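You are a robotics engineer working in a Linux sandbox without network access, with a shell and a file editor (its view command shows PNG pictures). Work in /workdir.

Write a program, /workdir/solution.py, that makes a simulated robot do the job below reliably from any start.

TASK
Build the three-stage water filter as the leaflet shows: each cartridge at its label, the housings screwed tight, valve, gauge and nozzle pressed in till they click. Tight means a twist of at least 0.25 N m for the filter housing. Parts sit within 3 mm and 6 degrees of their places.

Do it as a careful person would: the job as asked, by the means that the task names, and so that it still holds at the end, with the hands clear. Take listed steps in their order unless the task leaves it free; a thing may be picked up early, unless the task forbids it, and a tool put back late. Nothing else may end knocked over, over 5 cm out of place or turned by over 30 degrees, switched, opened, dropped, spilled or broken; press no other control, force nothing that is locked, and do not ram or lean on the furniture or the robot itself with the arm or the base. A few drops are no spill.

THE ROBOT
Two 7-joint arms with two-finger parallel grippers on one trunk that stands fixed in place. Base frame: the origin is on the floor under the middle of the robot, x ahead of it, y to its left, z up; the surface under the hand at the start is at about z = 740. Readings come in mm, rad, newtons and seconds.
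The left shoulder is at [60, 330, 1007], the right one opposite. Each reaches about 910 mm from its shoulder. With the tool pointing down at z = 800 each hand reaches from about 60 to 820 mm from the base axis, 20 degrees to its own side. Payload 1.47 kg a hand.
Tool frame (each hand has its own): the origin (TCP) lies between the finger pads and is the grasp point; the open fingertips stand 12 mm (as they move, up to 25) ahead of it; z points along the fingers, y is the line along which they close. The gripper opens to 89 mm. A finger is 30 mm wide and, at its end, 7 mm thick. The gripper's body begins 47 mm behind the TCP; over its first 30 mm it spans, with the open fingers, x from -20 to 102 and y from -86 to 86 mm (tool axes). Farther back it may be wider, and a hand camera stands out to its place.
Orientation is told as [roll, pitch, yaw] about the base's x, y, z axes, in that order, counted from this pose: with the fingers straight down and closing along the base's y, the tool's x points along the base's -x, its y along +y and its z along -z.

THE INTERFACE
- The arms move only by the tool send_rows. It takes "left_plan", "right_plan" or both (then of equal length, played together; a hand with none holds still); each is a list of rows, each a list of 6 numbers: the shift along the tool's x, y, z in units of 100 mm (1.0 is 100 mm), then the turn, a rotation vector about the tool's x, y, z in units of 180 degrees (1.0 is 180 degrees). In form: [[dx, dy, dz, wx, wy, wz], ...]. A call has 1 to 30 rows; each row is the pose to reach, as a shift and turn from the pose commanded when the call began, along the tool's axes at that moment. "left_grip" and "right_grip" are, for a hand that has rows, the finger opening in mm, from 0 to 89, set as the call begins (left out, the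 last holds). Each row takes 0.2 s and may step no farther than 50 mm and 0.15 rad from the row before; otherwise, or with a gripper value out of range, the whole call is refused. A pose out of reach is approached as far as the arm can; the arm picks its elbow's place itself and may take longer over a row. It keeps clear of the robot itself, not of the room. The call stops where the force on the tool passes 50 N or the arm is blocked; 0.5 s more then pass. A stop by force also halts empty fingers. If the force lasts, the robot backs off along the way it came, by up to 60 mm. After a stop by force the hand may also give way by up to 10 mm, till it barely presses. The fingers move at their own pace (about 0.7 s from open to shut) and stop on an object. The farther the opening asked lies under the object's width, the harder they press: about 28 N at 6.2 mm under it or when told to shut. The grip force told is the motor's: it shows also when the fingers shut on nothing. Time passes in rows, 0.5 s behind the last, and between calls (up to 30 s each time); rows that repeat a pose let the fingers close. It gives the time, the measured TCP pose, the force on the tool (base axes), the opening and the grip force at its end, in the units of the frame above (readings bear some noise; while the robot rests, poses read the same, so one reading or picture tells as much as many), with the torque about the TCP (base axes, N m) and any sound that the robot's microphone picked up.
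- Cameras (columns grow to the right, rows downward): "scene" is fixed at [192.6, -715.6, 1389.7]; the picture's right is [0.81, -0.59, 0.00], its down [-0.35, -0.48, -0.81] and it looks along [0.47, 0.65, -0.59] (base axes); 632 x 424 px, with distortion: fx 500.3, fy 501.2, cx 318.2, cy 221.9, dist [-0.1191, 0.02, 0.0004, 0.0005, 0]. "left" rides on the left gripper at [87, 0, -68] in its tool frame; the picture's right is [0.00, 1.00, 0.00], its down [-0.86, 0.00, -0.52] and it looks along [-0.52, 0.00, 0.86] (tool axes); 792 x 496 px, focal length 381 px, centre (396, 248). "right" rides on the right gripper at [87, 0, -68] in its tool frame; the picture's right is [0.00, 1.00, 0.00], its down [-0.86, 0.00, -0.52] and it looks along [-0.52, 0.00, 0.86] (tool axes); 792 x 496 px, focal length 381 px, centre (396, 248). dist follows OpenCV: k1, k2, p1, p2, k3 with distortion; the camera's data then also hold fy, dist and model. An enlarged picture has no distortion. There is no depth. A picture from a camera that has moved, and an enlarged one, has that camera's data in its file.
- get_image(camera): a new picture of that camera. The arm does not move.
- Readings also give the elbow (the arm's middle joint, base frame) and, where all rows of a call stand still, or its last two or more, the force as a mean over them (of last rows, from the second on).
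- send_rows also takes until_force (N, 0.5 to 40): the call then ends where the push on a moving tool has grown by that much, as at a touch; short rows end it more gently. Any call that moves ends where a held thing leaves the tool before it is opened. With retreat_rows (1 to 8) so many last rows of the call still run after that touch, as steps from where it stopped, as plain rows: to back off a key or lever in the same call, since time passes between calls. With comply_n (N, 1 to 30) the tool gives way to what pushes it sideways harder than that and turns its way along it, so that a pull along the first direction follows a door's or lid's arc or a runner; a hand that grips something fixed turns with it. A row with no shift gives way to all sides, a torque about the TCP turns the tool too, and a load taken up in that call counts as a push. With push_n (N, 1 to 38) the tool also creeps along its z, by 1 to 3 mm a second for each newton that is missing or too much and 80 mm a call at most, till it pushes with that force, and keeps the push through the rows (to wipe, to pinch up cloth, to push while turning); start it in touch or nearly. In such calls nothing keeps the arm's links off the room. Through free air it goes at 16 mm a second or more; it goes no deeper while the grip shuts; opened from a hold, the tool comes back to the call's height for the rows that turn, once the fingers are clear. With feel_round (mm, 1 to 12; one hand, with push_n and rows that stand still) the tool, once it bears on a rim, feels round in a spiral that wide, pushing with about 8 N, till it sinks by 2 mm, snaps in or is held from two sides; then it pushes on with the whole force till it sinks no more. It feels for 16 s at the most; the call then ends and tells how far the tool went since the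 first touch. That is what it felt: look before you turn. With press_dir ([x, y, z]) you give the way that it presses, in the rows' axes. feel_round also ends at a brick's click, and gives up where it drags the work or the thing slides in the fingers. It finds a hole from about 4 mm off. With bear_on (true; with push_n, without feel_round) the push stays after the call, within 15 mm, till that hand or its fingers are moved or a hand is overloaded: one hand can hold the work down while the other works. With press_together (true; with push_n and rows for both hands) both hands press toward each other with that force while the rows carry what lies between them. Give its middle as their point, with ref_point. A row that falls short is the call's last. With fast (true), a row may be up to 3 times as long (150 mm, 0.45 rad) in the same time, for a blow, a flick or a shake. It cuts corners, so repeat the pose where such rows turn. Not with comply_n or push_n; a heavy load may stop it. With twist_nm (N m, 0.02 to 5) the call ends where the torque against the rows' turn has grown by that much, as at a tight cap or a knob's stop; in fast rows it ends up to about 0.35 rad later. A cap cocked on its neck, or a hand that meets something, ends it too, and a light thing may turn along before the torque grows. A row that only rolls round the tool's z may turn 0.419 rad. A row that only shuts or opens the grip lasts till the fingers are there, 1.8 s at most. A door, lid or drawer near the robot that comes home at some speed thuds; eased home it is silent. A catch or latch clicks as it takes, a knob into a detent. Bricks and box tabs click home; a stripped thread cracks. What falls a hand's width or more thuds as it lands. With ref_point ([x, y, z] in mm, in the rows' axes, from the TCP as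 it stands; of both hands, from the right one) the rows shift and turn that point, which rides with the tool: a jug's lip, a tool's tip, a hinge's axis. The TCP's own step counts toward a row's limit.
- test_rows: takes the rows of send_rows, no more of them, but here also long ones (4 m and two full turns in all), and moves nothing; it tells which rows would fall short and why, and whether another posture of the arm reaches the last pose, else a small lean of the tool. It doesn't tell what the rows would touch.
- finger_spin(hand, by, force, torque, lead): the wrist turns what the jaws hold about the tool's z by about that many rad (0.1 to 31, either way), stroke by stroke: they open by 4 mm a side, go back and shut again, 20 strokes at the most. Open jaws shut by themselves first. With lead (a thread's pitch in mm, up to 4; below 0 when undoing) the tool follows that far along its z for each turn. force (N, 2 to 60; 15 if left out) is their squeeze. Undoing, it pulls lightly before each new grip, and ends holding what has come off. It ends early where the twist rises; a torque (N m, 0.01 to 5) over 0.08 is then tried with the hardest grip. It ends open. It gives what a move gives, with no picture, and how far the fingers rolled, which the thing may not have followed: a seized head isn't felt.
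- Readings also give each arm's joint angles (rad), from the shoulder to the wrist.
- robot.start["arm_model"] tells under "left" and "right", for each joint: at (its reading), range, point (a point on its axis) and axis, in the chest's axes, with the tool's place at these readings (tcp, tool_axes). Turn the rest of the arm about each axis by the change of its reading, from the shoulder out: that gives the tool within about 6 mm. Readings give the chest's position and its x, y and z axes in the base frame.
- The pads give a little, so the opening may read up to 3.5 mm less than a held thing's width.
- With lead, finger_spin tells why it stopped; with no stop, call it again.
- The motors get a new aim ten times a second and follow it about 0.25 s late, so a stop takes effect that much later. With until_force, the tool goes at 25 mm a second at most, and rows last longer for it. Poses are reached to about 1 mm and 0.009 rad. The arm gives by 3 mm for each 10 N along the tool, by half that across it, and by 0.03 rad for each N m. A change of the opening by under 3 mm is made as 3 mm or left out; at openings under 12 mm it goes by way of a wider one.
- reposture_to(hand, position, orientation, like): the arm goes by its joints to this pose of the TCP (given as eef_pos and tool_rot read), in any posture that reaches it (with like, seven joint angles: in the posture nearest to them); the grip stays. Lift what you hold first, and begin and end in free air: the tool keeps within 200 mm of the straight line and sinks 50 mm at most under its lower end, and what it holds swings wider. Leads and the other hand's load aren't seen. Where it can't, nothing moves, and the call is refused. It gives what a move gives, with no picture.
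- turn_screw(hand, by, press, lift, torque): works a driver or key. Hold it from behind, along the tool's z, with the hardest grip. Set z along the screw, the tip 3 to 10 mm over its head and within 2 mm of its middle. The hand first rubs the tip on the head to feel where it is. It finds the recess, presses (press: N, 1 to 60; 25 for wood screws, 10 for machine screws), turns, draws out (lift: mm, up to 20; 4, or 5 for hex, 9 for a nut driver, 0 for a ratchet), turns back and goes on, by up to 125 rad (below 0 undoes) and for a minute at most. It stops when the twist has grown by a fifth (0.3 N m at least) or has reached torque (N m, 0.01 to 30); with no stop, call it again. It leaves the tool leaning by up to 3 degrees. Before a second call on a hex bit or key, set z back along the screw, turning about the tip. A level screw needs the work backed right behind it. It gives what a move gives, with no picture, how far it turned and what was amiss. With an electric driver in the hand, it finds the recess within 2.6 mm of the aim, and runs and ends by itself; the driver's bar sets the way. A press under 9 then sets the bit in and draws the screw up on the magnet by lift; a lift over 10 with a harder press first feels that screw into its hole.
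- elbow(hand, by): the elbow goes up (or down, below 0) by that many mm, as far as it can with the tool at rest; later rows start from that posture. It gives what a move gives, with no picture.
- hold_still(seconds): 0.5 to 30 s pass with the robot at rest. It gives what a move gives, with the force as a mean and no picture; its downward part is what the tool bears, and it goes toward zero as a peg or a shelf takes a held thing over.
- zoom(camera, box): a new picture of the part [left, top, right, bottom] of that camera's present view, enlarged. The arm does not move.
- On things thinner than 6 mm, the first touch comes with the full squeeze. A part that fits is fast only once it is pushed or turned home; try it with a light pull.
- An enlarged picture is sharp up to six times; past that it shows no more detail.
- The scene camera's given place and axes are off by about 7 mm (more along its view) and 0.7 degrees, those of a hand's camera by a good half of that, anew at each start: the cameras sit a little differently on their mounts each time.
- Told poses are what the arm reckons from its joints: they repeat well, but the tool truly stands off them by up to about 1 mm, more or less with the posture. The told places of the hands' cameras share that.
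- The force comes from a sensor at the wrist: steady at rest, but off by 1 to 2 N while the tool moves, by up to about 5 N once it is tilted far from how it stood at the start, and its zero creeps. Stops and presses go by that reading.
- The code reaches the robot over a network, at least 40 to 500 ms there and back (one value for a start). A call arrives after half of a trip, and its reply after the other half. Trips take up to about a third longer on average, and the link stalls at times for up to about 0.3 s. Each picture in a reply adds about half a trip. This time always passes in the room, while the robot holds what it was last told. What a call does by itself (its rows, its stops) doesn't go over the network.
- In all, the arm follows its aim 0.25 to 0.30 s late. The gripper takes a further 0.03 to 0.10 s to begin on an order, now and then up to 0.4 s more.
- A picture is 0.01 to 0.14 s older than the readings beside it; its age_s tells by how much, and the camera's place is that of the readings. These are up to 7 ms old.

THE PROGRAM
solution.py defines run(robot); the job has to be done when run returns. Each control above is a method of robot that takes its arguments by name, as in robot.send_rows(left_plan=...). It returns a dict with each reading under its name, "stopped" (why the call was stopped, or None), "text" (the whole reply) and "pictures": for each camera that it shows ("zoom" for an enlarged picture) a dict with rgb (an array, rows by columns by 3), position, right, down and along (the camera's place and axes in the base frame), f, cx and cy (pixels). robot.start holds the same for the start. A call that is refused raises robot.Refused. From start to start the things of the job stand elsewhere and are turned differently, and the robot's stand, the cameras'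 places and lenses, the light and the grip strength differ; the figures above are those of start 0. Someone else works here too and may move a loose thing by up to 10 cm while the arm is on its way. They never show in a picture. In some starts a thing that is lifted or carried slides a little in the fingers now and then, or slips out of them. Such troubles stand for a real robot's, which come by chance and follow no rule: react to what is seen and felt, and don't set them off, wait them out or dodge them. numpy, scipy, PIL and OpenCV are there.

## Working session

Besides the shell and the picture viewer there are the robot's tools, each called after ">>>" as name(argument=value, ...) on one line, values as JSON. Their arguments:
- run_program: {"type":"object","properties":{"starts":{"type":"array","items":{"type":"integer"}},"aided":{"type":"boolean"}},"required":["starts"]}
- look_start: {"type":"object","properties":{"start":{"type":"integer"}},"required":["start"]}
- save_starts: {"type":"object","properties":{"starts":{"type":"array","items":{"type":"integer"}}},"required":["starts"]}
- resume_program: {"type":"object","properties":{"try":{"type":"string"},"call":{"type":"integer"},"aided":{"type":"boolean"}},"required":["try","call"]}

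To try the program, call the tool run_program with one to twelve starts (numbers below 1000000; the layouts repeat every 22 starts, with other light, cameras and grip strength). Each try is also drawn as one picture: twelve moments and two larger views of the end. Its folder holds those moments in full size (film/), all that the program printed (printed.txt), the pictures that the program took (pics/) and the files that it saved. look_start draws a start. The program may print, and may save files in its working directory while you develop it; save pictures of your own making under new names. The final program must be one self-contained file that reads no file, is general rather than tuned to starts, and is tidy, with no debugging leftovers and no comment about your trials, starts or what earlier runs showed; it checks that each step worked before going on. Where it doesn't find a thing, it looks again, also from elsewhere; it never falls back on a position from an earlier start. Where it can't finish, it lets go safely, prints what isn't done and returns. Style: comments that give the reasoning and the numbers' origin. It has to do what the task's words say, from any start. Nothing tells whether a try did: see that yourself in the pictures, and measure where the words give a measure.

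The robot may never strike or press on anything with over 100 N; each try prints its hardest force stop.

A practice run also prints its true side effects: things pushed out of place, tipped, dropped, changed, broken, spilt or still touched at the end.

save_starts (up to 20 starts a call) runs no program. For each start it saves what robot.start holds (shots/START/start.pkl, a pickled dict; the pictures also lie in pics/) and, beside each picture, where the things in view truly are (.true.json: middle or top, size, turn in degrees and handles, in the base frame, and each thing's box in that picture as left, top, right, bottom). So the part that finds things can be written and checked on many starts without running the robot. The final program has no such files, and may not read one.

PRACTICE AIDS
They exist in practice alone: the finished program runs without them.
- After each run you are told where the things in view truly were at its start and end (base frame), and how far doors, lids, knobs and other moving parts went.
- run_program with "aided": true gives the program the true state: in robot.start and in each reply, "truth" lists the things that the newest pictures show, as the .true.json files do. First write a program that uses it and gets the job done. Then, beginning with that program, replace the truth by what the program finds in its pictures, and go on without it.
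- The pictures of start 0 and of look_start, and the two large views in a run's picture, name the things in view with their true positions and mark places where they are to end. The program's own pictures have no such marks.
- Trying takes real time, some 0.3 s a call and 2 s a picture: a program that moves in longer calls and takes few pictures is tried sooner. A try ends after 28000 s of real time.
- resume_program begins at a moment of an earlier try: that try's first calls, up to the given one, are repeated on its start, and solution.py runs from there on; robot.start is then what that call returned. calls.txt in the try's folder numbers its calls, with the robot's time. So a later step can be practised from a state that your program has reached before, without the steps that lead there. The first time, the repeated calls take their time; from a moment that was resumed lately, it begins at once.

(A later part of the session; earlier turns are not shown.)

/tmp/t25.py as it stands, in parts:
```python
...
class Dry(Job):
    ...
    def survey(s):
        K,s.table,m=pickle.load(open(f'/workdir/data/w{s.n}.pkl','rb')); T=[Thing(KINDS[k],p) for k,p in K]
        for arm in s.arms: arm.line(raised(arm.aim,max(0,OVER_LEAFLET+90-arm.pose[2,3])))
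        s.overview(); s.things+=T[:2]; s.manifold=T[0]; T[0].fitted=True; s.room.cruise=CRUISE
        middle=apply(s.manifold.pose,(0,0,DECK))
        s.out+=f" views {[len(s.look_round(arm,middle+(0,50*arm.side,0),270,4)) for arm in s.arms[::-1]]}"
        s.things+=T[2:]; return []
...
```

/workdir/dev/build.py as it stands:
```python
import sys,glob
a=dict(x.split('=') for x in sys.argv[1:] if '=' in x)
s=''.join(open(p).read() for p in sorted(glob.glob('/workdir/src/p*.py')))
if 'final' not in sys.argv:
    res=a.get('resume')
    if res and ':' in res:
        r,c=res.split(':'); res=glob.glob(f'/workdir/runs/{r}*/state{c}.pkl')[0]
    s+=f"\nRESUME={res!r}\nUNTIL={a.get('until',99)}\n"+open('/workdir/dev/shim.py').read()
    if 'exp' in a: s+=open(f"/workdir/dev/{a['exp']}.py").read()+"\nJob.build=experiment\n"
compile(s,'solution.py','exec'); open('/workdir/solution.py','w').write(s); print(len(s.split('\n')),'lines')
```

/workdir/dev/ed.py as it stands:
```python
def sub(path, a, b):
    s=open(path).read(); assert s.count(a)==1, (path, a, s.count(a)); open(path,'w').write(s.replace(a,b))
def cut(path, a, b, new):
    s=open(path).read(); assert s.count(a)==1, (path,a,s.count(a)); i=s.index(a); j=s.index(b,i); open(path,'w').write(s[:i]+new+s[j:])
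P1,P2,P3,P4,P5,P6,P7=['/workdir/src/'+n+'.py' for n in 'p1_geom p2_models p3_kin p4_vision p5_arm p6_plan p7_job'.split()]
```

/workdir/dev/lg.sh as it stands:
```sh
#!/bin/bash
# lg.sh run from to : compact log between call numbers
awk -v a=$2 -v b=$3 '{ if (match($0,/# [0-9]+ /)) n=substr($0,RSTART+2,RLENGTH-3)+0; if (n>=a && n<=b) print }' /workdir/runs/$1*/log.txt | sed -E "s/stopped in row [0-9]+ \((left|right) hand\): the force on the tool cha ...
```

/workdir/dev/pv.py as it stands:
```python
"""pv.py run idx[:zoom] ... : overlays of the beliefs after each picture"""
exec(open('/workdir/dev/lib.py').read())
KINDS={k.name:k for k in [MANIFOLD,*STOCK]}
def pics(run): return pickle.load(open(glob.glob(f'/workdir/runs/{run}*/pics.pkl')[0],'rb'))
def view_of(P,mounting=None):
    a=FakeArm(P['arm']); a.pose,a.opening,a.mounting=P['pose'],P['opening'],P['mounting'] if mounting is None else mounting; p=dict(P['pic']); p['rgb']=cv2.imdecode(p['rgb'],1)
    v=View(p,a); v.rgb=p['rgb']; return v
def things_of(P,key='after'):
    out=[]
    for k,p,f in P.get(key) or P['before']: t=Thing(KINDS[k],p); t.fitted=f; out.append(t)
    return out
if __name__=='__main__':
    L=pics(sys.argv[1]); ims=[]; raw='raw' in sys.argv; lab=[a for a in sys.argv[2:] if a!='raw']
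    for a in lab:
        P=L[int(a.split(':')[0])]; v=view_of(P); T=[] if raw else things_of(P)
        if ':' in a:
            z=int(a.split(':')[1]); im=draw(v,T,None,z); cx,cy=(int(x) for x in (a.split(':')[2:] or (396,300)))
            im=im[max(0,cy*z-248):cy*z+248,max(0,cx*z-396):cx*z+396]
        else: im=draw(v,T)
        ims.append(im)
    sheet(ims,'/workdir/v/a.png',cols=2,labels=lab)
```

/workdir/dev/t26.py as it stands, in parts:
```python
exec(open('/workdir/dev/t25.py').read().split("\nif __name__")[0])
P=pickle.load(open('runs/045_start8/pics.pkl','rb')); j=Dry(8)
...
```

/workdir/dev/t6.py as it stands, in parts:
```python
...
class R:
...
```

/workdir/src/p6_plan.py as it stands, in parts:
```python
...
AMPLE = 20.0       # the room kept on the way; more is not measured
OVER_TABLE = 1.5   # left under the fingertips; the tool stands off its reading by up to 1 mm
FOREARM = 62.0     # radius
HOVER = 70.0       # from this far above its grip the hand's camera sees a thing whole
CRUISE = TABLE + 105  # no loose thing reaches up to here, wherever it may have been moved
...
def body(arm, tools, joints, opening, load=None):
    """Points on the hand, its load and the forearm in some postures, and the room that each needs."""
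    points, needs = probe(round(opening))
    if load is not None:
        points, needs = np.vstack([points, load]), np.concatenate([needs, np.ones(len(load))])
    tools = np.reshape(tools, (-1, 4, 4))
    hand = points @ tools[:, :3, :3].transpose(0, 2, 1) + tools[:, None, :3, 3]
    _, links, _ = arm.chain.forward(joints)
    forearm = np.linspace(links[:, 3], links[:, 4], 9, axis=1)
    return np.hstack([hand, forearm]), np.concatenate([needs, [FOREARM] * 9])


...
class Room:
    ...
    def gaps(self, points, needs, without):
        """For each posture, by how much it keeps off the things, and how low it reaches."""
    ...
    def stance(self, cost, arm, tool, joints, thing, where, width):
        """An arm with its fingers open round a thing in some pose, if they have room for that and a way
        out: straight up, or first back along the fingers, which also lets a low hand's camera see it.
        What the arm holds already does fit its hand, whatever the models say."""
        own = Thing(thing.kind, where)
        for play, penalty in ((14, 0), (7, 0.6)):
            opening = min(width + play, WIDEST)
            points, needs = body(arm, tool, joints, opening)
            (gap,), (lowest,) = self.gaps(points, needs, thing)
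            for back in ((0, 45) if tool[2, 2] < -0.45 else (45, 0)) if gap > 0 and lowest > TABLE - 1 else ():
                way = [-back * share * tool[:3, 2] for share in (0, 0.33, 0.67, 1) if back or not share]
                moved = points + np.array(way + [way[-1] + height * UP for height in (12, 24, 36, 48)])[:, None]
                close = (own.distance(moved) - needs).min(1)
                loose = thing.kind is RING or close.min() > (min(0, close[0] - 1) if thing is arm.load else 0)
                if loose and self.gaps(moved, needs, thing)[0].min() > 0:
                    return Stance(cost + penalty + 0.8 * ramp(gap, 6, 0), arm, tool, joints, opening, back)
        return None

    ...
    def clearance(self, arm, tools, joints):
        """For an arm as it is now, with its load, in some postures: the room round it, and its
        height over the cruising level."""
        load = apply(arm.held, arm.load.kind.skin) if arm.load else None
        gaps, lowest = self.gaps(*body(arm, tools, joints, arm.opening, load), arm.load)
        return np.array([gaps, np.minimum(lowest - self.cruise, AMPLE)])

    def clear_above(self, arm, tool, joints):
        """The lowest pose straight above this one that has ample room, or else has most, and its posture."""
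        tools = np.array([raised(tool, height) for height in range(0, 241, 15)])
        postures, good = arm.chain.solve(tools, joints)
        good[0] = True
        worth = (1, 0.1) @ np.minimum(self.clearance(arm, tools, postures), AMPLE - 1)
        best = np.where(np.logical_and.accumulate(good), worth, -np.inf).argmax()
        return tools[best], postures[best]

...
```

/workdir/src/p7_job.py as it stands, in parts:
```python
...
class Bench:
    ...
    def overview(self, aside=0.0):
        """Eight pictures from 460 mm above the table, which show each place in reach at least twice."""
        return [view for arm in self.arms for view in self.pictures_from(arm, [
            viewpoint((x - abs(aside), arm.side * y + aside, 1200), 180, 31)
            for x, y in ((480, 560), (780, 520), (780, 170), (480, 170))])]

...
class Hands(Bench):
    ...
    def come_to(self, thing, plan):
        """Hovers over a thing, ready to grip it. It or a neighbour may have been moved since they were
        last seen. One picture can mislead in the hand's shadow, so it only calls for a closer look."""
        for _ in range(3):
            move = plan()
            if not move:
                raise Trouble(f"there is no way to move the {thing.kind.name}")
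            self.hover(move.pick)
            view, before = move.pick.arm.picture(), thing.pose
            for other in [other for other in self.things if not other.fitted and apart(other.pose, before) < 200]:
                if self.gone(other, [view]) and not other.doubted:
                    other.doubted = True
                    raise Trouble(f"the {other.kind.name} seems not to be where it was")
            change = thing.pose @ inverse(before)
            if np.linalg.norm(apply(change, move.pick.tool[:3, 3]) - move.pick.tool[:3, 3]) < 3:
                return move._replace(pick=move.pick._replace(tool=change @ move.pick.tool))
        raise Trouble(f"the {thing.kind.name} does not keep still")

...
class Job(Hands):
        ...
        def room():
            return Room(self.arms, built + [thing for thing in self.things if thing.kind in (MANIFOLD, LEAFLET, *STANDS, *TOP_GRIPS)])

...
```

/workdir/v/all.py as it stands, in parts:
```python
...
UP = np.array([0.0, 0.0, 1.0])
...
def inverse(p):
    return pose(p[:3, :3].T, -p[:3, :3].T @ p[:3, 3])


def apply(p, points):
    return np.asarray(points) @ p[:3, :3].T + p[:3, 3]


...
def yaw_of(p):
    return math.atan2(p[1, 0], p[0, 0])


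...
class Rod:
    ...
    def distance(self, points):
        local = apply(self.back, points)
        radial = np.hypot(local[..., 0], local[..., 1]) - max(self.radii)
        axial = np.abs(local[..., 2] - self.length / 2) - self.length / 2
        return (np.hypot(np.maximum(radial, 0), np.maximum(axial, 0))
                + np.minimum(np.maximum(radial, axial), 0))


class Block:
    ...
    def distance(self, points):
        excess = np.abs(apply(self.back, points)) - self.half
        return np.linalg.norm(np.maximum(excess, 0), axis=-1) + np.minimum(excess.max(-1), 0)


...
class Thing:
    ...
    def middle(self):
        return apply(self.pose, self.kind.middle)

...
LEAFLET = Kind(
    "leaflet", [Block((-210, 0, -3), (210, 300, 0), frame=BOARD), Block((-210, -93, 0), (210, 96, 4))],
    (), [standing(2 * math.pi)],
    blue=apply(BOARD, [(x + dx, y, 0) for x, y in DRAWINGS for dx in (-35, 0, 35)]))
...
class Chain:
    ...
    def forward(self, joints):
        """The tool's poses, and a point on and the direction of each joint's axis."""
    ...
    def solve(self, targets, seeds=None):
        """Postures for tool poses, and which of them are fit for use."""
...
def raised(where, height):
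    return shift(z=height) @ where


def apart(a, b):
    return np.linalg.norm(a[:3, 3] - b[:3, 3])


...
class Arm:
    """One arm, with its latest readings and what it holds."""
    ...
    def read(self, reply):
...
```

View /workdir/runs/047_start8/film.png

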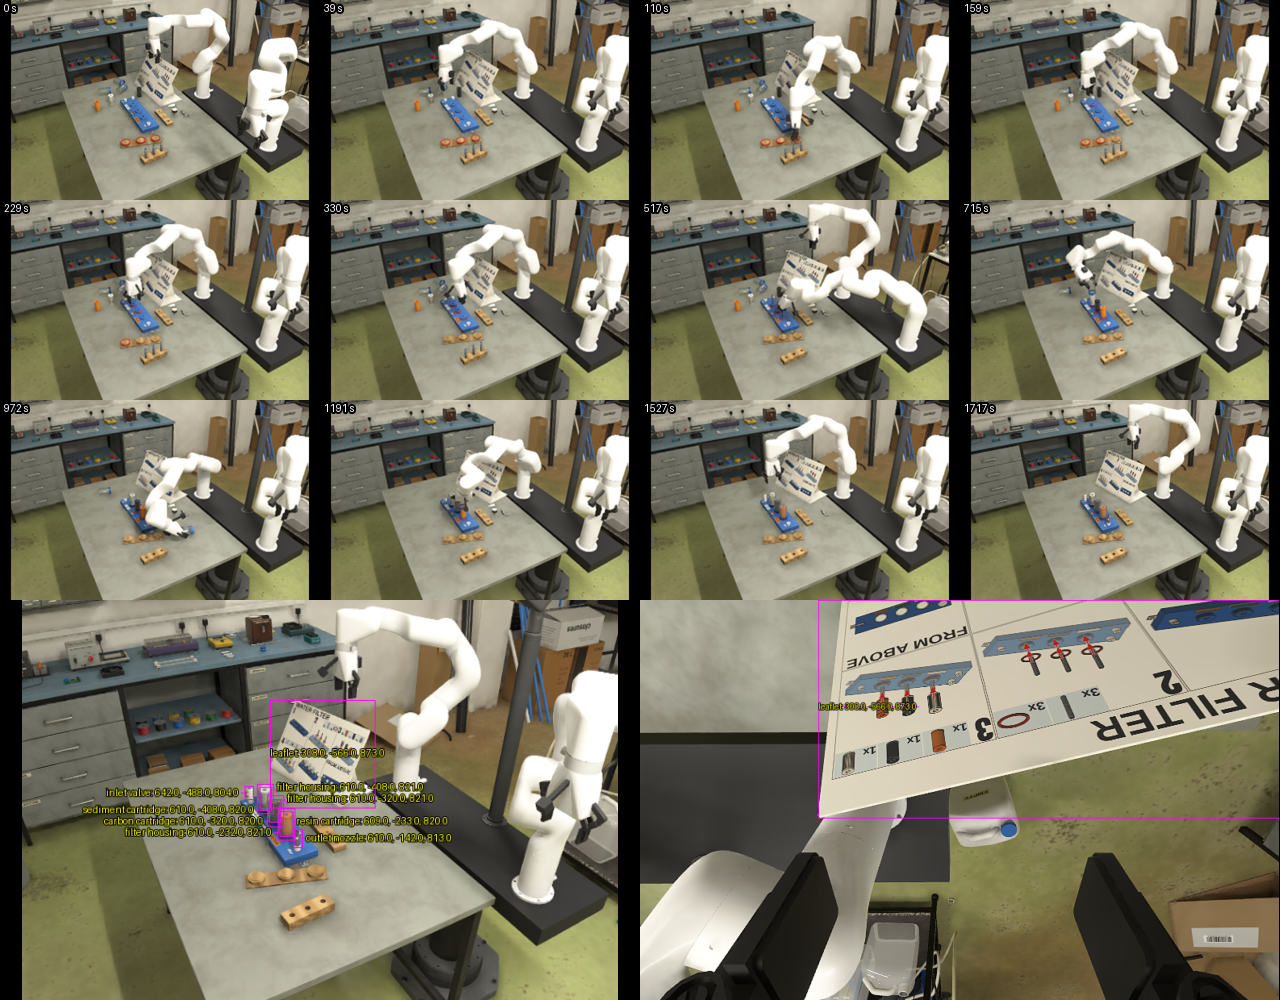

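```bash
cd /workdir; grep -c "leant" runs/*/log.txt | grep -v ":0"; cat > dev/t31.py <<'E'
exec(open('/workdir/dev/pv.py').read().split("\nif __name__")[0])
L=pics('047_start8')
last=None
for i,P in enumerate(L):
    t=[t for t in things_of(P) if t.kind is LEAFLET]
    tr=[x for x in P['truth'] or [] if x['name']=='leaflet']
    s=(t and (t[0].middle.round().tolist(),round(math.degrees(yaw_of(t[0].pose)))), tr and (tr[0]['centre'],tr[0]['yaw'],tr[0].get('size')))
    if s!=last and tr: print(i,P['call'],s)
    if tr: last=s
E
python3 dev/t31.py; python3 dev/pv.py 047_start8 4 7 37 38
```

```text
runs/047_start8/log.txt:17
0 7 ([], ([347.0, -551.0, 873.0], 94.0, [420.0, 193.0, 265.0]))
9 30 (([350.0, -562.0, 872.0], 94), ([347.0, -551.0, 873.0], 94.0, [420.0, 193.0, 265.0]))
38 193 (([348.0, -552.0, 872.0], 94), ([300.0, -554.0, 873.0], 105.0, [420.0, 193.0, 265.0]))
51 284 (([301.0, -554.0, 872.0], 105), ([297.0, -552.0, 873.0], 105.0, [420.0, 193.0, 265.0]))
63 379 (([301.0, -554.0, 872.0], 105), ([295.0, -552.0, 873.0], 105.0, [420.0, 193.0, 265.0]))
64 386 (([301.0, -554.0, 872.0], 105), ([300.0, -557.0, 873.0], 105.0, [420.0, 193.0, 265.0]))
67 394 (([301.0, -554.0, 872.0], 105), ([300.0, -556.0, 873.0], 105.0, [420.0, 193.0, 265.0]))
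68 398 (([301.0, -554.0, 872.0], 105), ([300.0, -557.0, 873.0], 105.0, [420.0, 193.0, 265.0]))
73 455 (([301.0, -554.0, 872.0], 105), ([307.0, -565.0, 873.0], 105.0, [420.0, 193.0, 265.0]))
81 546 (([301.0, -554.0, 872.0], 105), ([308.0, -566.0, 873.0], 104.0, [420.0, 193.0, 265.0]))
```

View /workdir/v/a.png

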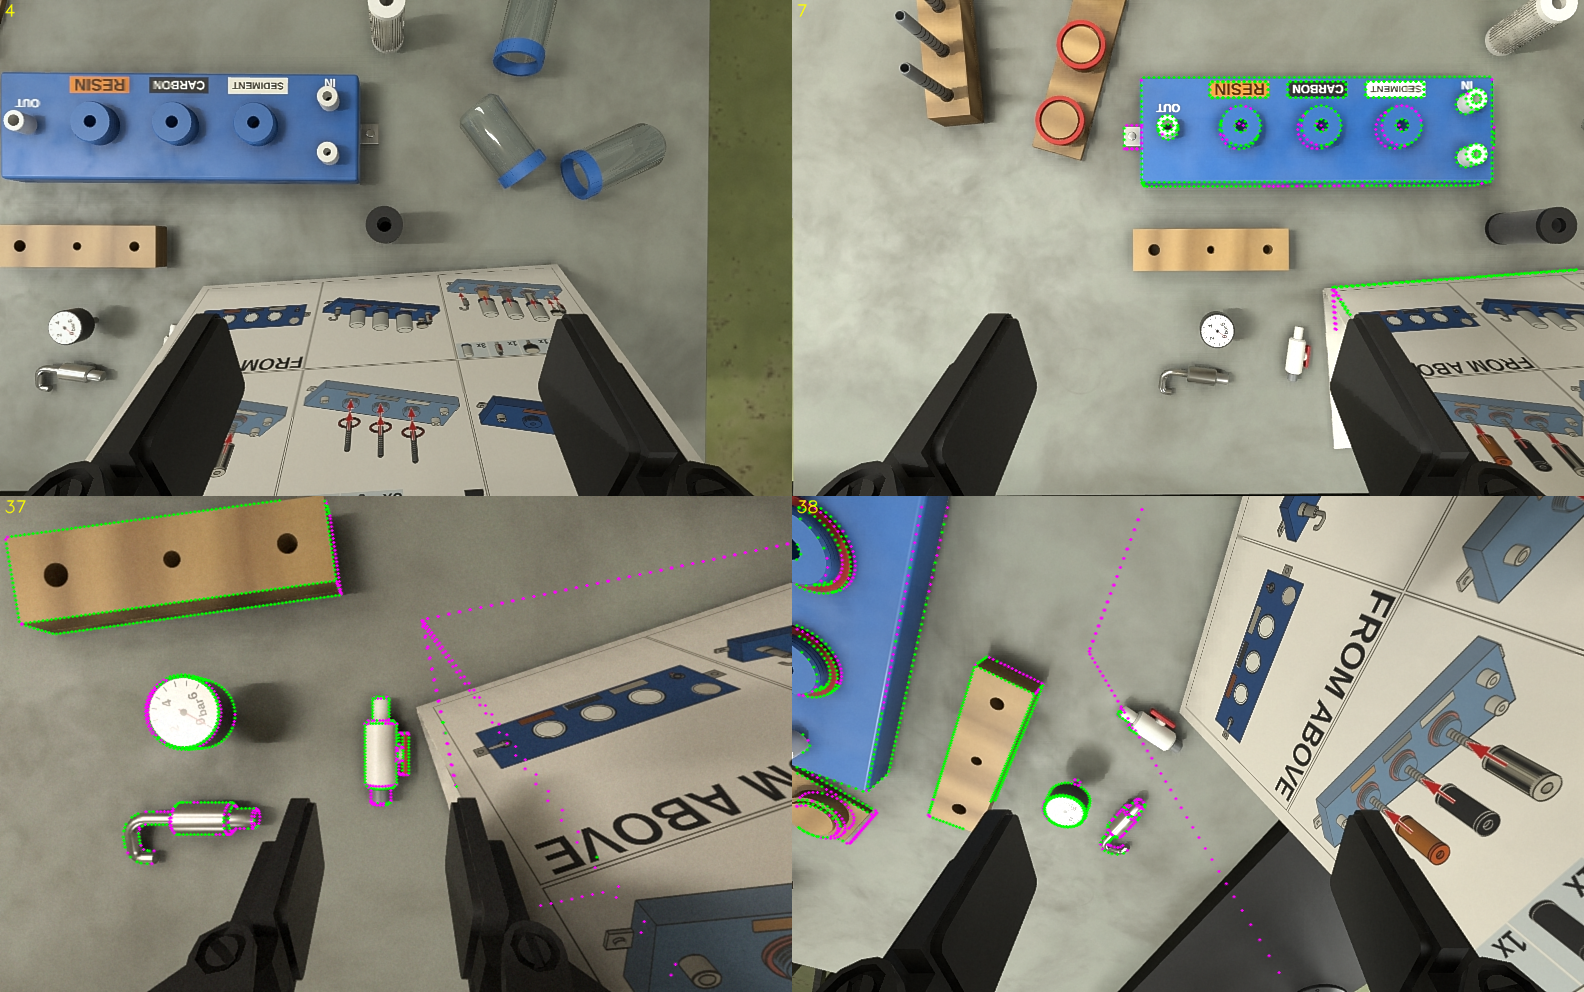

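```bash
cd /workdir; dev/lg.sh 047_start8 170 182 XXX; ls runs/047_start8/film; sed -n 172,181p runs/047_start8/calls.txt | cut -c1-420; python3 dev/pv.py 047_start8 33 34 35 36
```

```text
 # 170 picture 36 right insert
 > see_in_place seal ring seal ring
 < see_in_place merit 0.66 err [-0.4 -0.9 0. ] tilt 0/0 yaw 90/173.0
== call 170 t 314 cpu 52
> prepare
 > take inlet valve
 > come_to inlet valve
 # 171 330s R send 1 [ 603.5 -258.2 898.5] F [ 0.1 -0.2 0.1] w 20.0 
 # 172 332s R repo [ 460.4 -438.7 1064.2] F [ 0.1 -0.1 -0.2] w 20.0 
 # 173 334s R repo [ 250.8 -479.3 1129.5] F [0.3 0. 0. ] w 20.0 
 # 174 336s L send 1 {g: 39.78} [ 249.9 479.8 1129.3] F [-0.4 0.3 0. ] w 40.0 
 # 175 338s L repo [ 449.5 371.8 1141.4] F [-0.2 -0.2 -0.2] w 40.0 
 # 176 340s L repo [ 532.8 56.2 1103.3] F [-0.1 -0.2 -0.1] w 40.0 
 # 177 342s L repo [ 319.1 -299.3 1014.5] F [ 0.1 -0.1 0. ] w 40.0 
 # 178 344s L send 6 [ 319.4 -299.1 879.4] F [ 1.3 -0.3 1.4] Tz 0.11 w 40.0 
 # 179 picture 37 left come_to
 < come_to left lean 30/30 cost 0.5 w 26 s 0 o 40 back 45/0 err [-0.3 0.5 0.4] tilt 90/90 yaw -98/-98.0
 # 180 346s L send 1 [ 318.2 -298.8 879.4] F [ 0.6 -0.3 -0.1] w 40.0 
 # 181 349s L send 28 {u: 5} [ 318.5 -298.8 864.8] F [ 0.5 0.1 -0.1] w 40.0 TOUCH
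 # 182 351s L send 23 {u: 5} [ 318.5 -298.7 843.9] F [ 0.2 -0.2 -0.1] w 40.0 TOUCH
00_0s.png
01_39s.png
02_110s.png
03_159s.png
04_229s.png
05_330s.png
06_517s.png
07_715s.png
08_972s.png
09_1191s.png
10_1527s.png
11_1717s.png
172 332.3 s reposture_to
173 334.5 s reposture_to
174 335.7 s send_rows
175 338.1 s reposture_to
176 339.6 s reposture_to
177 342.0 s reposture_to
178 343.8 s send_rows
179 343.8 s get_image
180 345.7 s send_rows
181 348.6 s send_rows
```

View /workdir/v/a.png

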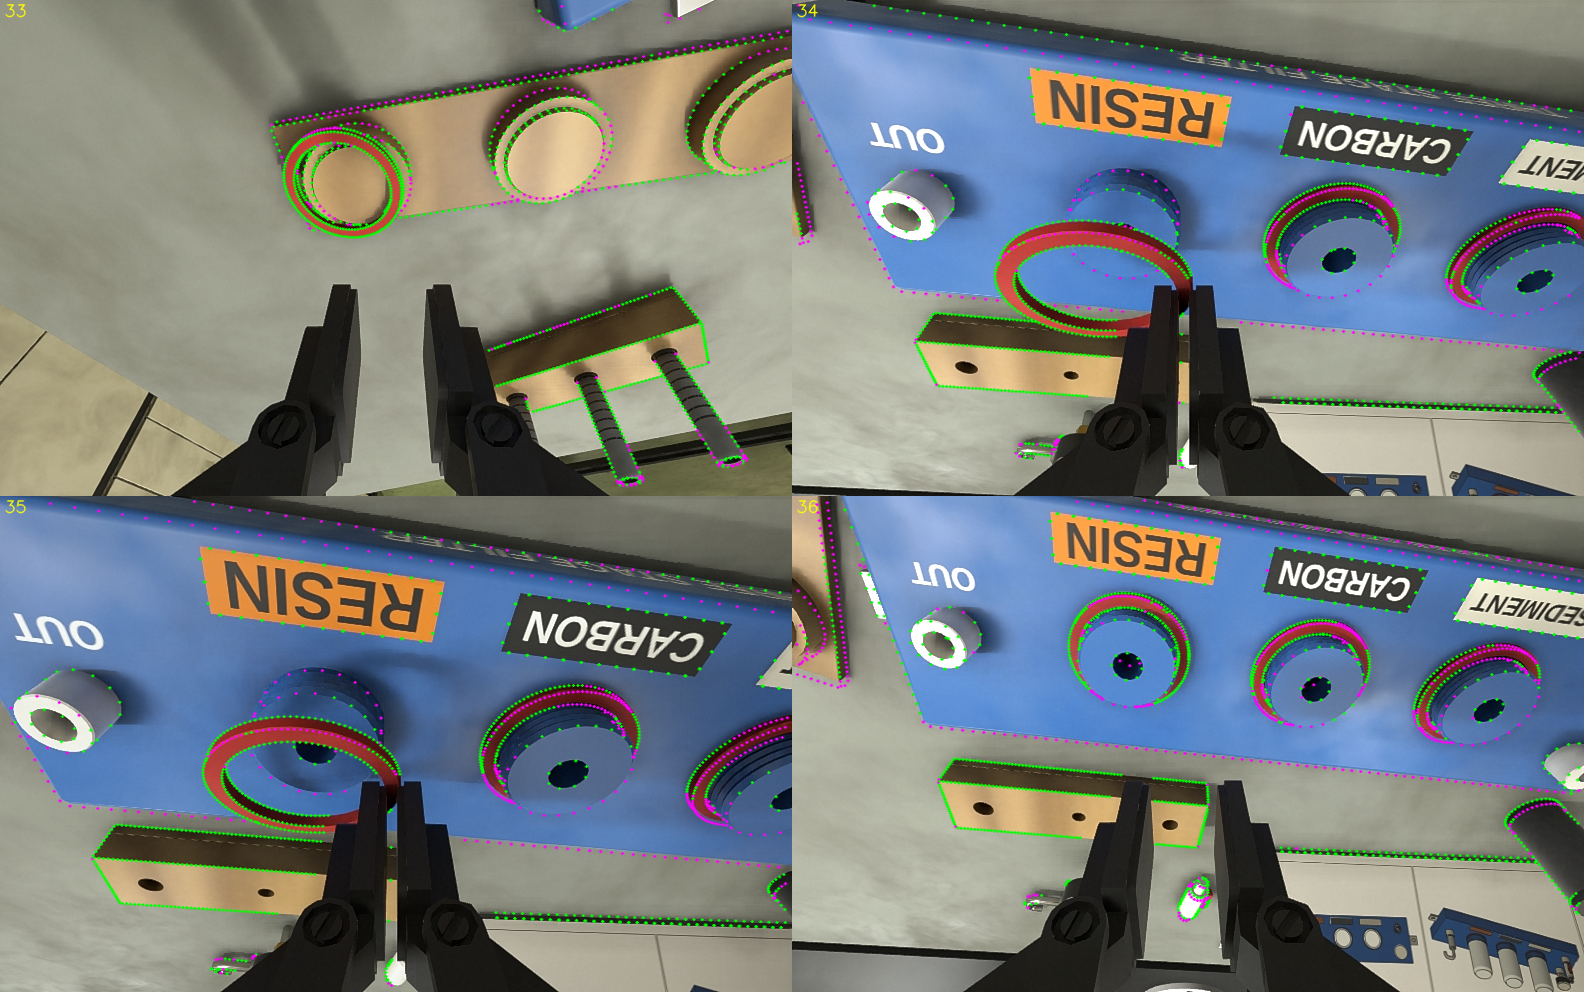

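```bash
cd /workdir; cat dev/t6.py | head -30; cat > dev/t32.py <<'E'
exec(open('/workdir/dev/t6.py').read().split("if __name__")[0])
exec(open('/workdir/dev/pv.py').read().split("\nif __name__")[0].split('\n',2)[2])
L=pics('047_start8'); r=R(8); arms={h:Arm(r,h) for h in ('left','right')}
P=L[37]; T=things_of(L[36]); leaf=[t for t in T if t.kind is LEAFLET][0]; a=arms['left']
for h in range(-75,200,15):
    tool=raised(P['pose'],h); q,g=a.chain.solve(tool); pts,need=body(a,tool,q,40); d=leaf.distance(pts[0])-need; i=d.argmin()
    print(h,round(d.min(),1),apply(inverse(tool),pts[0,i]).round())
a=arms['right']; P=L[63]; leaf=[t for t in things_of(P) if t.kind is LEAFLET][0]
print(a.chain.points.round(),a.chain.axes.round(2))
for h in (90,45,0,-47,-68):
    tool=raised(P['pose'],h); q,g=a.chain.solve(tool); _,links,ax=a.chain.forward(q)
    S=a.chain.shoulder; E=links[0,3]; line=np.linspace(links[0,1],E,30)
    axis=links[0,1]+np.linspace(0,293,30)[:,None]*ax[0,2]*np.sign(ax[0,2]@(E-links[0,1]))
    print(h,q[0].round(2),links[0,1].round(),E.round(),'line',leaf.distance(line).min().round(),leaf.distance(line).argmin(),'axis',leaf.distance(axis).min().round(),leaf.distance(axis).argmin())
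E
python3 dev/t32.py
```

```text
exec(open('/workdir/dev/lib.py').read())
KINDS={k.name:k for k in [MANIFOLD,LEAFLET,HOLDER,FITTING_BLOCK,TUBE_BLOCK,RING,TUBE,*CARTRIDGES.values(),HOUSING,VALVE,GAUGE,NOZZLE]}
class R:
    def __init__(s,n): s.start=pickle.load(open(f'/workdir/shots/{n}/start.pkl','rb'))
def setup(n):
    K,table,m=pickle.load(open(f'/workdir/data/w{n}.pkl','rb')); r=R(n)
    arms=[Arm(r,'left'),Arm(r,'right')]; things=[Thing(KINDS[k],p) for k,p in K]
    return arms,things,table
def lean(T): return round(math.degrees(math.acos(min(1,-T[2,2]))))
if __name__=='__main__':
  for n in map(int,sys.argv[1:]):
    arms,things,table=setup(n); room=Room(arms,things,TABLE); M=things[0].pose; s=f'{n}:'; t0=time.time()
    for t,x in zip([t for t in things if t.kind is RING],BOSSES): t.pose=M@shift(x,0,30); t.fitted=True
    early={k:any(room.pick(t,*p) for p in room.picks(t)) for k in(VALVE,GAUGE,NOZZLE) for t in things if t.kind is k}
    steps=[(TUBE,shift(x,0,30),30) for x in BOSSES]+[(k,shift(x,0,44),90) for k,x in zip(CARTRIDGES.values(),BOSSES)]+[(HOUSING,shift(x,0,41),92) for x in BOSSES]+[(k,shift(*p,41.5),30) for k,p in((VALVE,VALVE_PORT),(GAUGE,GAUGE_PORT),(NOZZLE,NOZZLE_PORT))]
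    for k,seat,rise in steps:
        seat=M@seat; best=None
        for t in things:
            if t.kind is k and not t.fitted:
                m=room.move(t,lambda arm,g: room.best_stance(arm,[seat@r@inverse(g.held) for r in ROUND],g.width,rise,[t])); last=t
                if m and(not best or m.cost<best.cost): best=m
        s+=f' {k.name[0]}{k.name.split()[-1][0]}'
        if best: s+=f'{best.pick.arm.name[0].upper()}{lean(best.pick.tool)}/{lean(best.put.tool)}({best.cost:.1f})'; last=best.thing
        else: s+='-NONE'+('' if any(room.pick(last,*p) for p in room.picks(last)) else '-nopick'+('' if early.get(k,1) else '-never'))
        last.pose=seat@shift(z={HOUSING:-7,VALVE:-9.5,GAUGE:-9.5}.get(k,0)); last.fitted=True
    print(s,f'{time.time()-t0:.0f}s',flush=True)
-75 23.0 [  36.   44. -100.]
-60 15.7 [  36.   44. -100.]
-45 8.6 [  36.   44. -100.]
-30 2.2 [  36.   44. -100.]
-15 -0.8 [  36.   44. -100.]
0 -5.9 [  30.   50. -100.]
15 -6.0 [ 25.  46. -54.]
30 -5.8 [ 19.  52. -54.]
45 -6.5 [  6.  52. -66.]
60 -5.0 [  2.  60. -53.]
75 -6.6 [ -6.  52. -54.]
90 0.8 [-19.  46. -48.]
105 8.9 [-19.  46. -48.]
120 18.4 [-10.  39. -22.]
135 27.6 [-10.  35. -15.]
150 35.1 [-12.  32.  11.]
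165 41.6 [-16.  25.  22.]
180 48.9 [-16.  25.  22.]
195 58.7 [-16.  25.  22.]
[[  60. -330. 1007.]
 [  60. -330. 1007.]
 [  15. -194. 1263.]
 [  59. -215. 1282.]
 [ 360. -392. 1322.]
 [ 360. -392. 1322.]
 [ 422. -435. 1224.]] [[ 0.    0.    1.  ]
 [ 0.95  0.32  0.  ]
 [-0.16  0.46  0.87]
 [ 0.51  0.79 -0.33]
 [ 0.82 -0.57 -0.1 ]
 [ 0.57  0.82  0.  ]
 [ 0.    0.   -1.  ]]
90 [-0.75  1.12 -0.    0.4  -0.    1.62  0.39] [  60. -330. 1007.] [ 270. -525. 1088.] line 58.0 17 axis 82.0 13
45 [-0.75  1.01 -0.    0.73 -0.    1.4   0.39] [  60. -330. 1007.] [ 263. -517. 1118.] line 74.0 14 axis 92.0 10
0 [-0.75  1.01 -0.    0.85 -0.    1.28  0.39] [  60. -330. 1007.] [ 263. -518. 1118.] line 74.0 14 axis 92.0 10
-47 [-0.75  1.05 -0.    0.91 -0.    1.18  0.39] [  60. -330. 1007.] [ 266. -521. 1106.] line 68.0 15 axis 88.0 11
-68 [-0.75  1.08 -0.    0.92 -0.    1.14  0.39] [  60. -330. 1007.] [ 268. -522. 1099.] line 64.0 16 axis 86.0 12
```

View /workdir/runs/047_start8/film/07_715s.png

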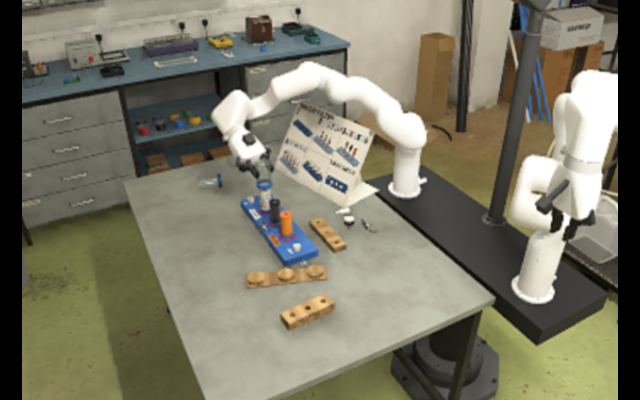

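```bash
cd /workdir; cat > /tmp/e.py <<'E'
exec(open('/workdir/dev/ed.py').read())
sub(P6,'''FOREARM = 62.0     # radius
''','''FOREARM, UPPER_ARM = 62.0, 88.0  # radii; the upper arm's takes in its crook and the bulge of its joints
''')
sub(P6,'''    """Points on the hand, its load and the forearm in some postures, and the room that each needs."""''','''    """Points on the hand, its load and the arm in some postures, and the room that each needs."""''')
sub(P6,'''    forearm = np.linspace(links[:, 3], links[:, 4], 9, axis=1)
    return np.hstack([hand, forearm]), np.concatenate([needs, [FOREARM] * 9])''','''    upper_arm = np.linspace(links[:, 1], links[:, 3], 11, axis=1)[:, 5:]  # its first half is not over the table
    forearm = np.linspace(links[:, 3], links[:, 4], 9, axis=1)
    return np.hstack([hand, upper_arm, forearm]), np.concatenate([needs, [UPPER_ARM] * 6, [FOREARM] * 9])''')
sub(P6,'''                if loose and self.gaps(moved, needs, thing)[0].min() > 0:
''','''                # Farther up only the leaflet can be in the way, as it overhangs.
                higher = moved[-1] + np.arange(24, 220, 24)[:, None, None] * UP
                if loose and all(self.gaps(some, needs, thing)[0].min() > least for some, least in ((moved, 0), (higher, 4))):
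''')
cut(P6,'''        good[0] = True
        worth =''','''        best = np.where''','''        room = self.clearance(arm, tools, postures)
        good &= room[0] > min(room[0, 0], 0) - 3
        good[0] = True
        worth = (1, 0.1) @ np.minimum(room, AMPLE - 1)
''')
sub('/workdir/dev/t25.py',"s.overview(); s.things+=T[:2]","s.out+=f' o{len(s.overview())}'; s.things+=T[:2]")
E
python3 /tmp/e.py; export OMP_NUM_THREADS=1; (timeout 550 python3 dev/t25.py 5 > v/d5.txt 2>&1 &) ; timeout 550 python3 dev/t25.py 8; cat v/d5.txt; dev/lg.sh 047_start5 150 215 | head -90
```

```text
8: o8 views [4, 4] srR0/0(0.8) cock0.0 srR8/8(2.0) cock0.0 SLIDE srR16/16(3.3) cock0.0 ivL60/60(1.0)w23> ctR15/15(0.1) ctR30/30(0.2) ctL30/30(0.2) scR15/15(0.1) ccR0/0(0.0) rcR40/40(1.1) fhR32/60(1.1) fhR12/0(1.2)> fhR50/40(0.5) fhR30/30(1.0)> fhL50/40(0.5) ivR50/40(0.4)w23 i3 i3 pgR0/0(0.0)w38 i3 i3 i3 onL30/60(0.5)w19 i3 i3 calls 481 repos 160 161s
5: o8 views [4, 4] srR0/0(0.8) cock0.0 srR0/0(0.8) cock0.0 srR8/8(2.2) cock0.0 ivR15/15(1.8)w26> SLIDE onR0/0(2.6)w15> ctR15/15(0.1) ctR15/15(0.1) ctR15/15(0.1) scL15/15(0.1) ccL15/15(0.1) rcR15/15(0.1) fhL30/60(0.4) fhL60/30(0.5) fhL50/40(1.2) ivL30/60(0.4)w26 i3 i3 pgR30/30(0.2)w38> pgL0/0(0.0)w38 i3 i3 onR40/50(0.4)w19 i3 i3 calls 483 repos 169 158s 
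     ik left [595. 151. 935.] ease 0.20 err 0 ['look_round', 'pictures_from', 'go', 'rise', 'line']
 # 150 298s R send 10 {u: 14} [ 763. -302. 817.5] F [ 0.1 0.7 -0.3] w 9.1 
> insert seal ring
 # 151 300s R send 3 [ 761.9 -301.8 876.9] F [ 0. 0.7 -0.8] w 9.1 
 # 153 303s R send 3 [ 648.3 -138.5 845.4] F [-0.3 0.8 -0.2] w 9.1 
 # 154 picture 31 right aim
 > measure_load
 < measure_load [ 639.5 -117. 816.6] share 0.82 err [-1.6 0.2 -0.4] tilt 7/7 yaw 34/-52.0
 > mouth seal ring
 < mouth [ 0.1 -0.3 44.6]
 # 155 304s R send 1 [ 648.5 -139.2 825.7] F [-0.1 1. -0.2] w 9.1 
 # 156 picture 32 right aim
 > measure_load
 < measure_load [ 639.4 -117.5 797.2] share 0.78 err [-0.7 -0.3 -0.8] tilt 7/7 yaw 34/-52.0
 > mouth seal ring
 < mouth [ 0.2 -0.4 44.5]
 # 157 306s R send 1 [ 649.5 -139.9 823.7] F [ 0. 0.6 -0.3] w 9.1 
 # 158 310s R send 22 {u: 2} [ 649.7 -139.5 811.8] F [0.1 0.9 0.2] w 9.1 TOUCH
 # 159 312s R send 7 {u: 2} [ 649.6 -139.5 811.3] F [-0.1 0.9 -0.3] w 9.1 TOUCH
 # 160 313s R send 1 [ 649.8 -139.5 811.8] F [-0.1 1. -0.2] w 9.1 
 # 161 314s R send 1 {g: 20.0} [ 649.8 -139.5 811.7] F [ 0. 0.9 -0.3] w 20.3 
 # 162 316s R send 7 [ 648.9 -139.3 882.4] F [-0.6 0.9 -0.5] w 20.3 
 # 163 picture 33 right insert
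 > see_in_place seal ring seal ring
 < see_in_place merit 0.35 err [-0.3 1.7 0. ] tilt 0/0 yaw -90/-53.0
== call 163 t 316 cpu 38
> prepare
 > take inlet valve
 > come_to inlet valve
 # 164 334s R send 1 {g: 40.26} [ 649. -139.4 882.1] F [-0.6 0.5 -0.8] w 40.3 
 # 165 335s R send 1 [ 649. -139.6 896.8] F [-0.5 0.6 -0.3] w 40.3 
 # 167 340s R send 3 [734.3 -32.9 839.3] F [ 0.1 0.9 -0.7] w 40.3 
 # 168 picture 34 right come_to
 < come_to right lean 15/15 cost 1.8 w 26 s 0 o 40 back 0/0 err [-0. -0.2 0.4] tilt 90/90 yaw -28/-28.0
 # 169 342s R send 1 [734.5 -32.8 839.8] F [-0.1 0.8 -0.6] w 40.3 
 # 170 348s R send 28 {u: 5} [734.4 -32.7 769.9] F [ 0.2 1. -0.5] w 40.3 
 # 171 350s R send 1 {g: 0.0} [734.3 -32.8 769.6] F [-0.1 1. -0.8] w 26.4 
 # 172 352s R send 10 {u: 14} [734.1 -33. 799.8] F [ 0. 0.6 -0.7] w 26.4 
 > set_down
 # 173 354s R send 5 [734.4 -33.3 903.8] F [-0.1 0.9 -0.8] w 26.4 
 # 175 360s R send 4 [431.4 -5.5 809.4] F [-0.4 0.5 -0.5] w 26.4 
 # 176 366s R send 30 {u: 3} [431.5 -5.3 774.1] F [-0.4 0.9 -0.6] w 26.4 
 # 177 368s R send 11 {u: 3} [431.6 -5.3 770.1] F [-0.7 0.2 0.1] w 26.4 TOUCH
 # 178 370s R send 8 {u: 3} [431.6 -5.2 770.1] F [-0.6 0.7 -0.3] w 26.4 TOUCH
 # 179 371s R send 1 [431.6 -5.2 770.1] F [-0.4 0.9 -0.3] w 26.4 
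 # 180 372s R send 1 {g: 41.4} [431.6 -5.2 770.1] F [-0.7 1. -0.4] w 40.8 
 # 181 374s R send 7 [430.8 -5.5 840.8] F [-0.5 0.7 -0.7] w 41.3 
 # 182 picture 35 right set_down
 > make_room outlet nozzle
 > slide fitting block
 > come_to fitting block
 # 183 406s R send 1 {g: 63.43} [430.8 -5.5 840.5] F [-0.7 0.8 -0.6] w 62.7 
 # 184 407s R send 3 [431.2 -5.5 900.8] F [-0.4 1.2 -0.6] w 63.2 
 # 186 412s R send 3 [ 773.2 -125. 844.1] F [ 0.1 1.4 -1.2] w 62.7 
 # 187 picture 36 right come_to
 gone? outlet nozzle True moved 0.0 err [-0.5 0.5 0.4] tilt 90/90 yaw -20/-20.0
Trying again, as the outlet nozzle seems not to be where it was.
> recover
 # 188 414s R send 1 {g: 76.7} [ 773.2 -125. 844.6] F [ 0.1 1.2 -1.2] w 76.8 
 # 189 415s R send 3 [ 773.1 -125.9 904.1] F [ 0.2 1. -1.4] w 76.8 
 # 192 423s R send 1 {g: 89.0} [ 723.5 -211.8 979.9] F [-0.5 1.2 -0.6] w 88.8 
 > take_stock
 < take_stock missing []
> prepare
 > make_room outlet nozzle
 > slide fitting block
 > come_to fitting block
 # 203 468s R send 1 {g: 63.46} [687.3 -75. 980.6] F [-0.1 1. -0.7] w 62.7 
 # 205 471s R send 3 [ 772.3 -135.1 844.3] F [ 0.5 1. -1.5] w 62.7 
 # 206 picture 41 right come_to
 < come_to right lean 31/31 cost 4.4 w 49 s 0 o 63 back 0/0 err [-0.8 0.4 0. ] tilt 90/0 yaw 90/180.0
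 # 207 472s R send 1 [ 772.3 -134.9 844.5] F [ 0.3 1.1 -1.5] w 62.7 
 # 208 479s R send 28 {u: 5} [ 771.7 -134.4 774.2] F [ 0.5 1.1 -1.3] w 62.7 
 # 209 480s R send 1 {g: 0.0} [ 772. -134.8 775. ] F [ 1.1 1.1 -1. ] w 49.6 
 # 210 484s R send 12 {u: 10} [ 790.4 -104.1 776.3] F [-1.1 -0.5 0.7] w 49.3 
 # 211 485s R send 1 {g: 63.46} [ 790.7 -103.2 774.8] F [ 0.2 1.3 -1.2] w 63.2 
 # 212 487s R send 7 [ 790.8 -103.4 844.7] F [ 0.3 1.2 -1.3] w 63.7 
 # 213 picture 42 right slide
 > take outlet nozzle
 > come_to outlet nozzle
 # 214 511s R send 1 {g: 33.41} [ 791. -103.2 844.8] F [ 0.2 1.5 -1.1] w 33.6 
 # 215 512s R send 3 [ 790.6 -103.8 904.9] F [ 0.6 1.4 -1.5] w 33.3 
```

```bash
cd /workdir; cat > /tmp/e.py <<'E'
exec(open('/workdir/dev/ed.py').read())
sub(P7,'''if not other.fitted and apart(other.pose, before) < 200]:''','''if not other.fitted and other.distance(thing.middle) < 150]:''')
E
python3 /tmp/e.py; python3 dev/build.py
```

```text
2377 lines
```

>>> run_program(starts=[126], aided=true)

```text
start 126: the program ran to its end; ended at 2162 s after 957 calls; force stops 0; side effects: none; picture: runs/048_start126/film.png
truly, at the start (base frame, mm): seal ring middle [570.0, -299.0, 760.0], turned -91.0 degrees; core tube middle [558.0, -411.0, 790.0], turned -120.0 degrees; sediment cartridge middle [698.0, 251.0, 776.0], turned 28.0 degrees; seal ring middle [660.0, -300.0, 760.0], turned -91.0 degrees; core tube middle [602.0, -436.0, 790.0], turned -120.0 degrees; carbon cartridge middle [775.0, 192.0, 776.0], turned 85.0 degrees; seal ring middle [750.0, -301.0, 760.0], turned -91.0 degrees; core tube middle [645.0, -462.0, 790.0], turned -120.0 degrees; resin cartridge middle [466.0, 157.0, 776.0], turned 127.0 degrees; filter housing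 middle [520.0, 338.0, 767.0], turned 129.0 degrees; filter housing middle [520.0, 458.0, 767.0], turned -44.0 degrees; filter housing middle [665.0, 363.0, 767.0], turned 176.0 degrees; inlet valve middle [757.0, -24.0, 748.0], turned 69.0 degrees; pressure gauge middle [778.0, -157.0, 770.0], turned -89.0 degrees; outlet nozzle middle [740.0, -170.0, 747.0], turned -15.0 degrees; tube block middle [602.0, -436.0, 755.0], turned -120.0 degrees
truly, at the end (base frame, mm): seal ring middle [641.0, -30.0, 772.0], turned -106.0 degrees; sediment cartridge middle [641.0, 59.0, 820.0], turned -1.0 degrees; seal ring middle [639.0, 57.0, 772.0], turned 147.0 degrees; core tube middle [640.0, -30.0, 814.0], turned 75.0 degrees; carbon cartridge middle [640.0, -30.0, 820.0], turned 10.0 degrees; seal ring middle [641.0, -118.0, 772.0], turned 90.0 degrees; core tube middle [640.0, 58.0, 814.0], turned 135.0 degrees; resin cartridge middle [640.0, -118.0, 820.0], turned 81.0 degrees; filter housing middle [640.0, 58.0, 821.0], turned 58.0 degrees; filter housing middle [640.0, -118.0, 821.0], turned -63.0 degrees; filter housing middle [640.0, -30.0, 821.0], turned 41.0 degrees; inlet valve middle [609.0, 138.0, 804.0], turned -91.0 degrees; pressure gauge middle [672.0, 138.0, 794.0], turned -92.0 degrees; outlet nozzle middle [640.0, -208.0, 813.0], turned -89.0 degrees
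[436] Trying again, as the filter housing seems not to be where it was.
[568] Trying again, as the pressure gauge seems not to be where it was.
[613] Trying again, as the right arm falls short of its goal.
[681] Trying again, as the fingers did not close on the pressure gauge.
[768] Trying again, as the pressure gauge is not in its port.
[957] END calls 957 t 2162 cpu 388 pics 155
```

>>> run_program(starts=[123], aided=true)

```text
start 123: the program ran to its end; ended at 1815 s after 770 calls; force stops 0; side effects: none; picture: runs/049_start123/film.png
truly, at the start (base frame, mm): seal ring middle [530.0, -218.0, 760.0], turned -83.0 degrees; core tube middle [523.0, -326.0, 790.0], turned -98.0 degrees; sediment cartridge middle [706.0, 375.0, 776.0], turned 60.0 degrees; seal ring middle [620.0, -207.0, 760.0], turned -83.0 degrees; core tube middle [572.0, -332.0, 790.0], turned -98.0 degrees; carbon cartridge middle [745.0, 246.0, 776.0], turned -4.0 degrees; seal ring middle [709.0, -196.0, 760.0], turned -83.0 degrees; core tube middle [622.0, -339.0, 790.0], turned -98.0 degrees; resin cartridge middle [588.0, 289.0, 776.0], turned -78.0 degrees; filter housing middle [564.0, 441.0, 767.0], turned 160.0 degrees; filter housing middle [672.0, 485.0, 767.0], turned -154.0 degrees; filter housing middle [768.0, 504.0, 767.0], turned 50.0 degrees; inlet valve middle [736.0, 39.0, 749.0], turned 5.0 degrees; pressure gauge middle [723.0, -55.0, 762.0], turned -41.0 degrees; outlet nozzle middle [888.0, -46.0, 747.0], turned 42.0 degrees; tube block middle [572.0, -332.0, 755.0], turned -98.0 degrees
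truly, at the end (base frame, mm): seal ring middle [639.0, 157.0, 772.0], turned -30.0 degrees; core tube middle [640.0, 158.0, 814.0], turned 139.0 degrees; sediment cartridge middle [640.0, 158.0, 820.0], turned 90.0 degrees; seal ring middle [640.0, -18.0, 772.0], turned 52.0 degrees; carbon cartridge middle [639.0, 70.0, 820.0], turned 26.0 degrees; resin cartridge middle [640.0, -18.0, 820.0], turned 43.0 degrees; filter housing middle [640.0, 158.0, 821.0], turned 178.0 degrees; filter housing middle [640.0, 70.0, 821.0], turned 55.0 degrees; filter housing middle [640.0, -18.0, 821.0], turned 56.0 degrees; inlet valve middle [609.0, 238.0, 804.0], turned -92.0 degrees; pressure gauge middle [672.0, 238.0, 794.0], turned -89.0 degrees; outlet nozzle middle [640.0, -108.0, 813.0], turned -90.0 degrees
[194] Trying again, as the outlet nozzle seems not to be where it was.
[249] Trying again, as the outlet nozzle has rolled away.
[610] Trying again, as the fingers did not close on the pressure gauge.
[770] END calls 770 t 1814 cpu 171 pics 115
```

```bash
cd /workdir; ls -lt --time-style=full-iso runs/04[89]*/{solution.py,film.png}
```

```text
-rw-r--r-- 1 agent agent  125683 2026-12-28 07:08:51.049621838 +0000 runs/049_start123/solution.py
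-rw-r--r-- 1 agent agent  125683 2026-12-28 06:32:20.545217902 +0000 runs/048_start126/solution.py
-rw-r--r-- 1 agent agent 1556100 1970-01-01 00:00:00.000000000 +0000 runs/048_start126/film.png
-rw-r--r-- 1 agent agent 1551758 1970-01-01 00:00:00.000000000 +0000 runs/049_start123/film.png
```

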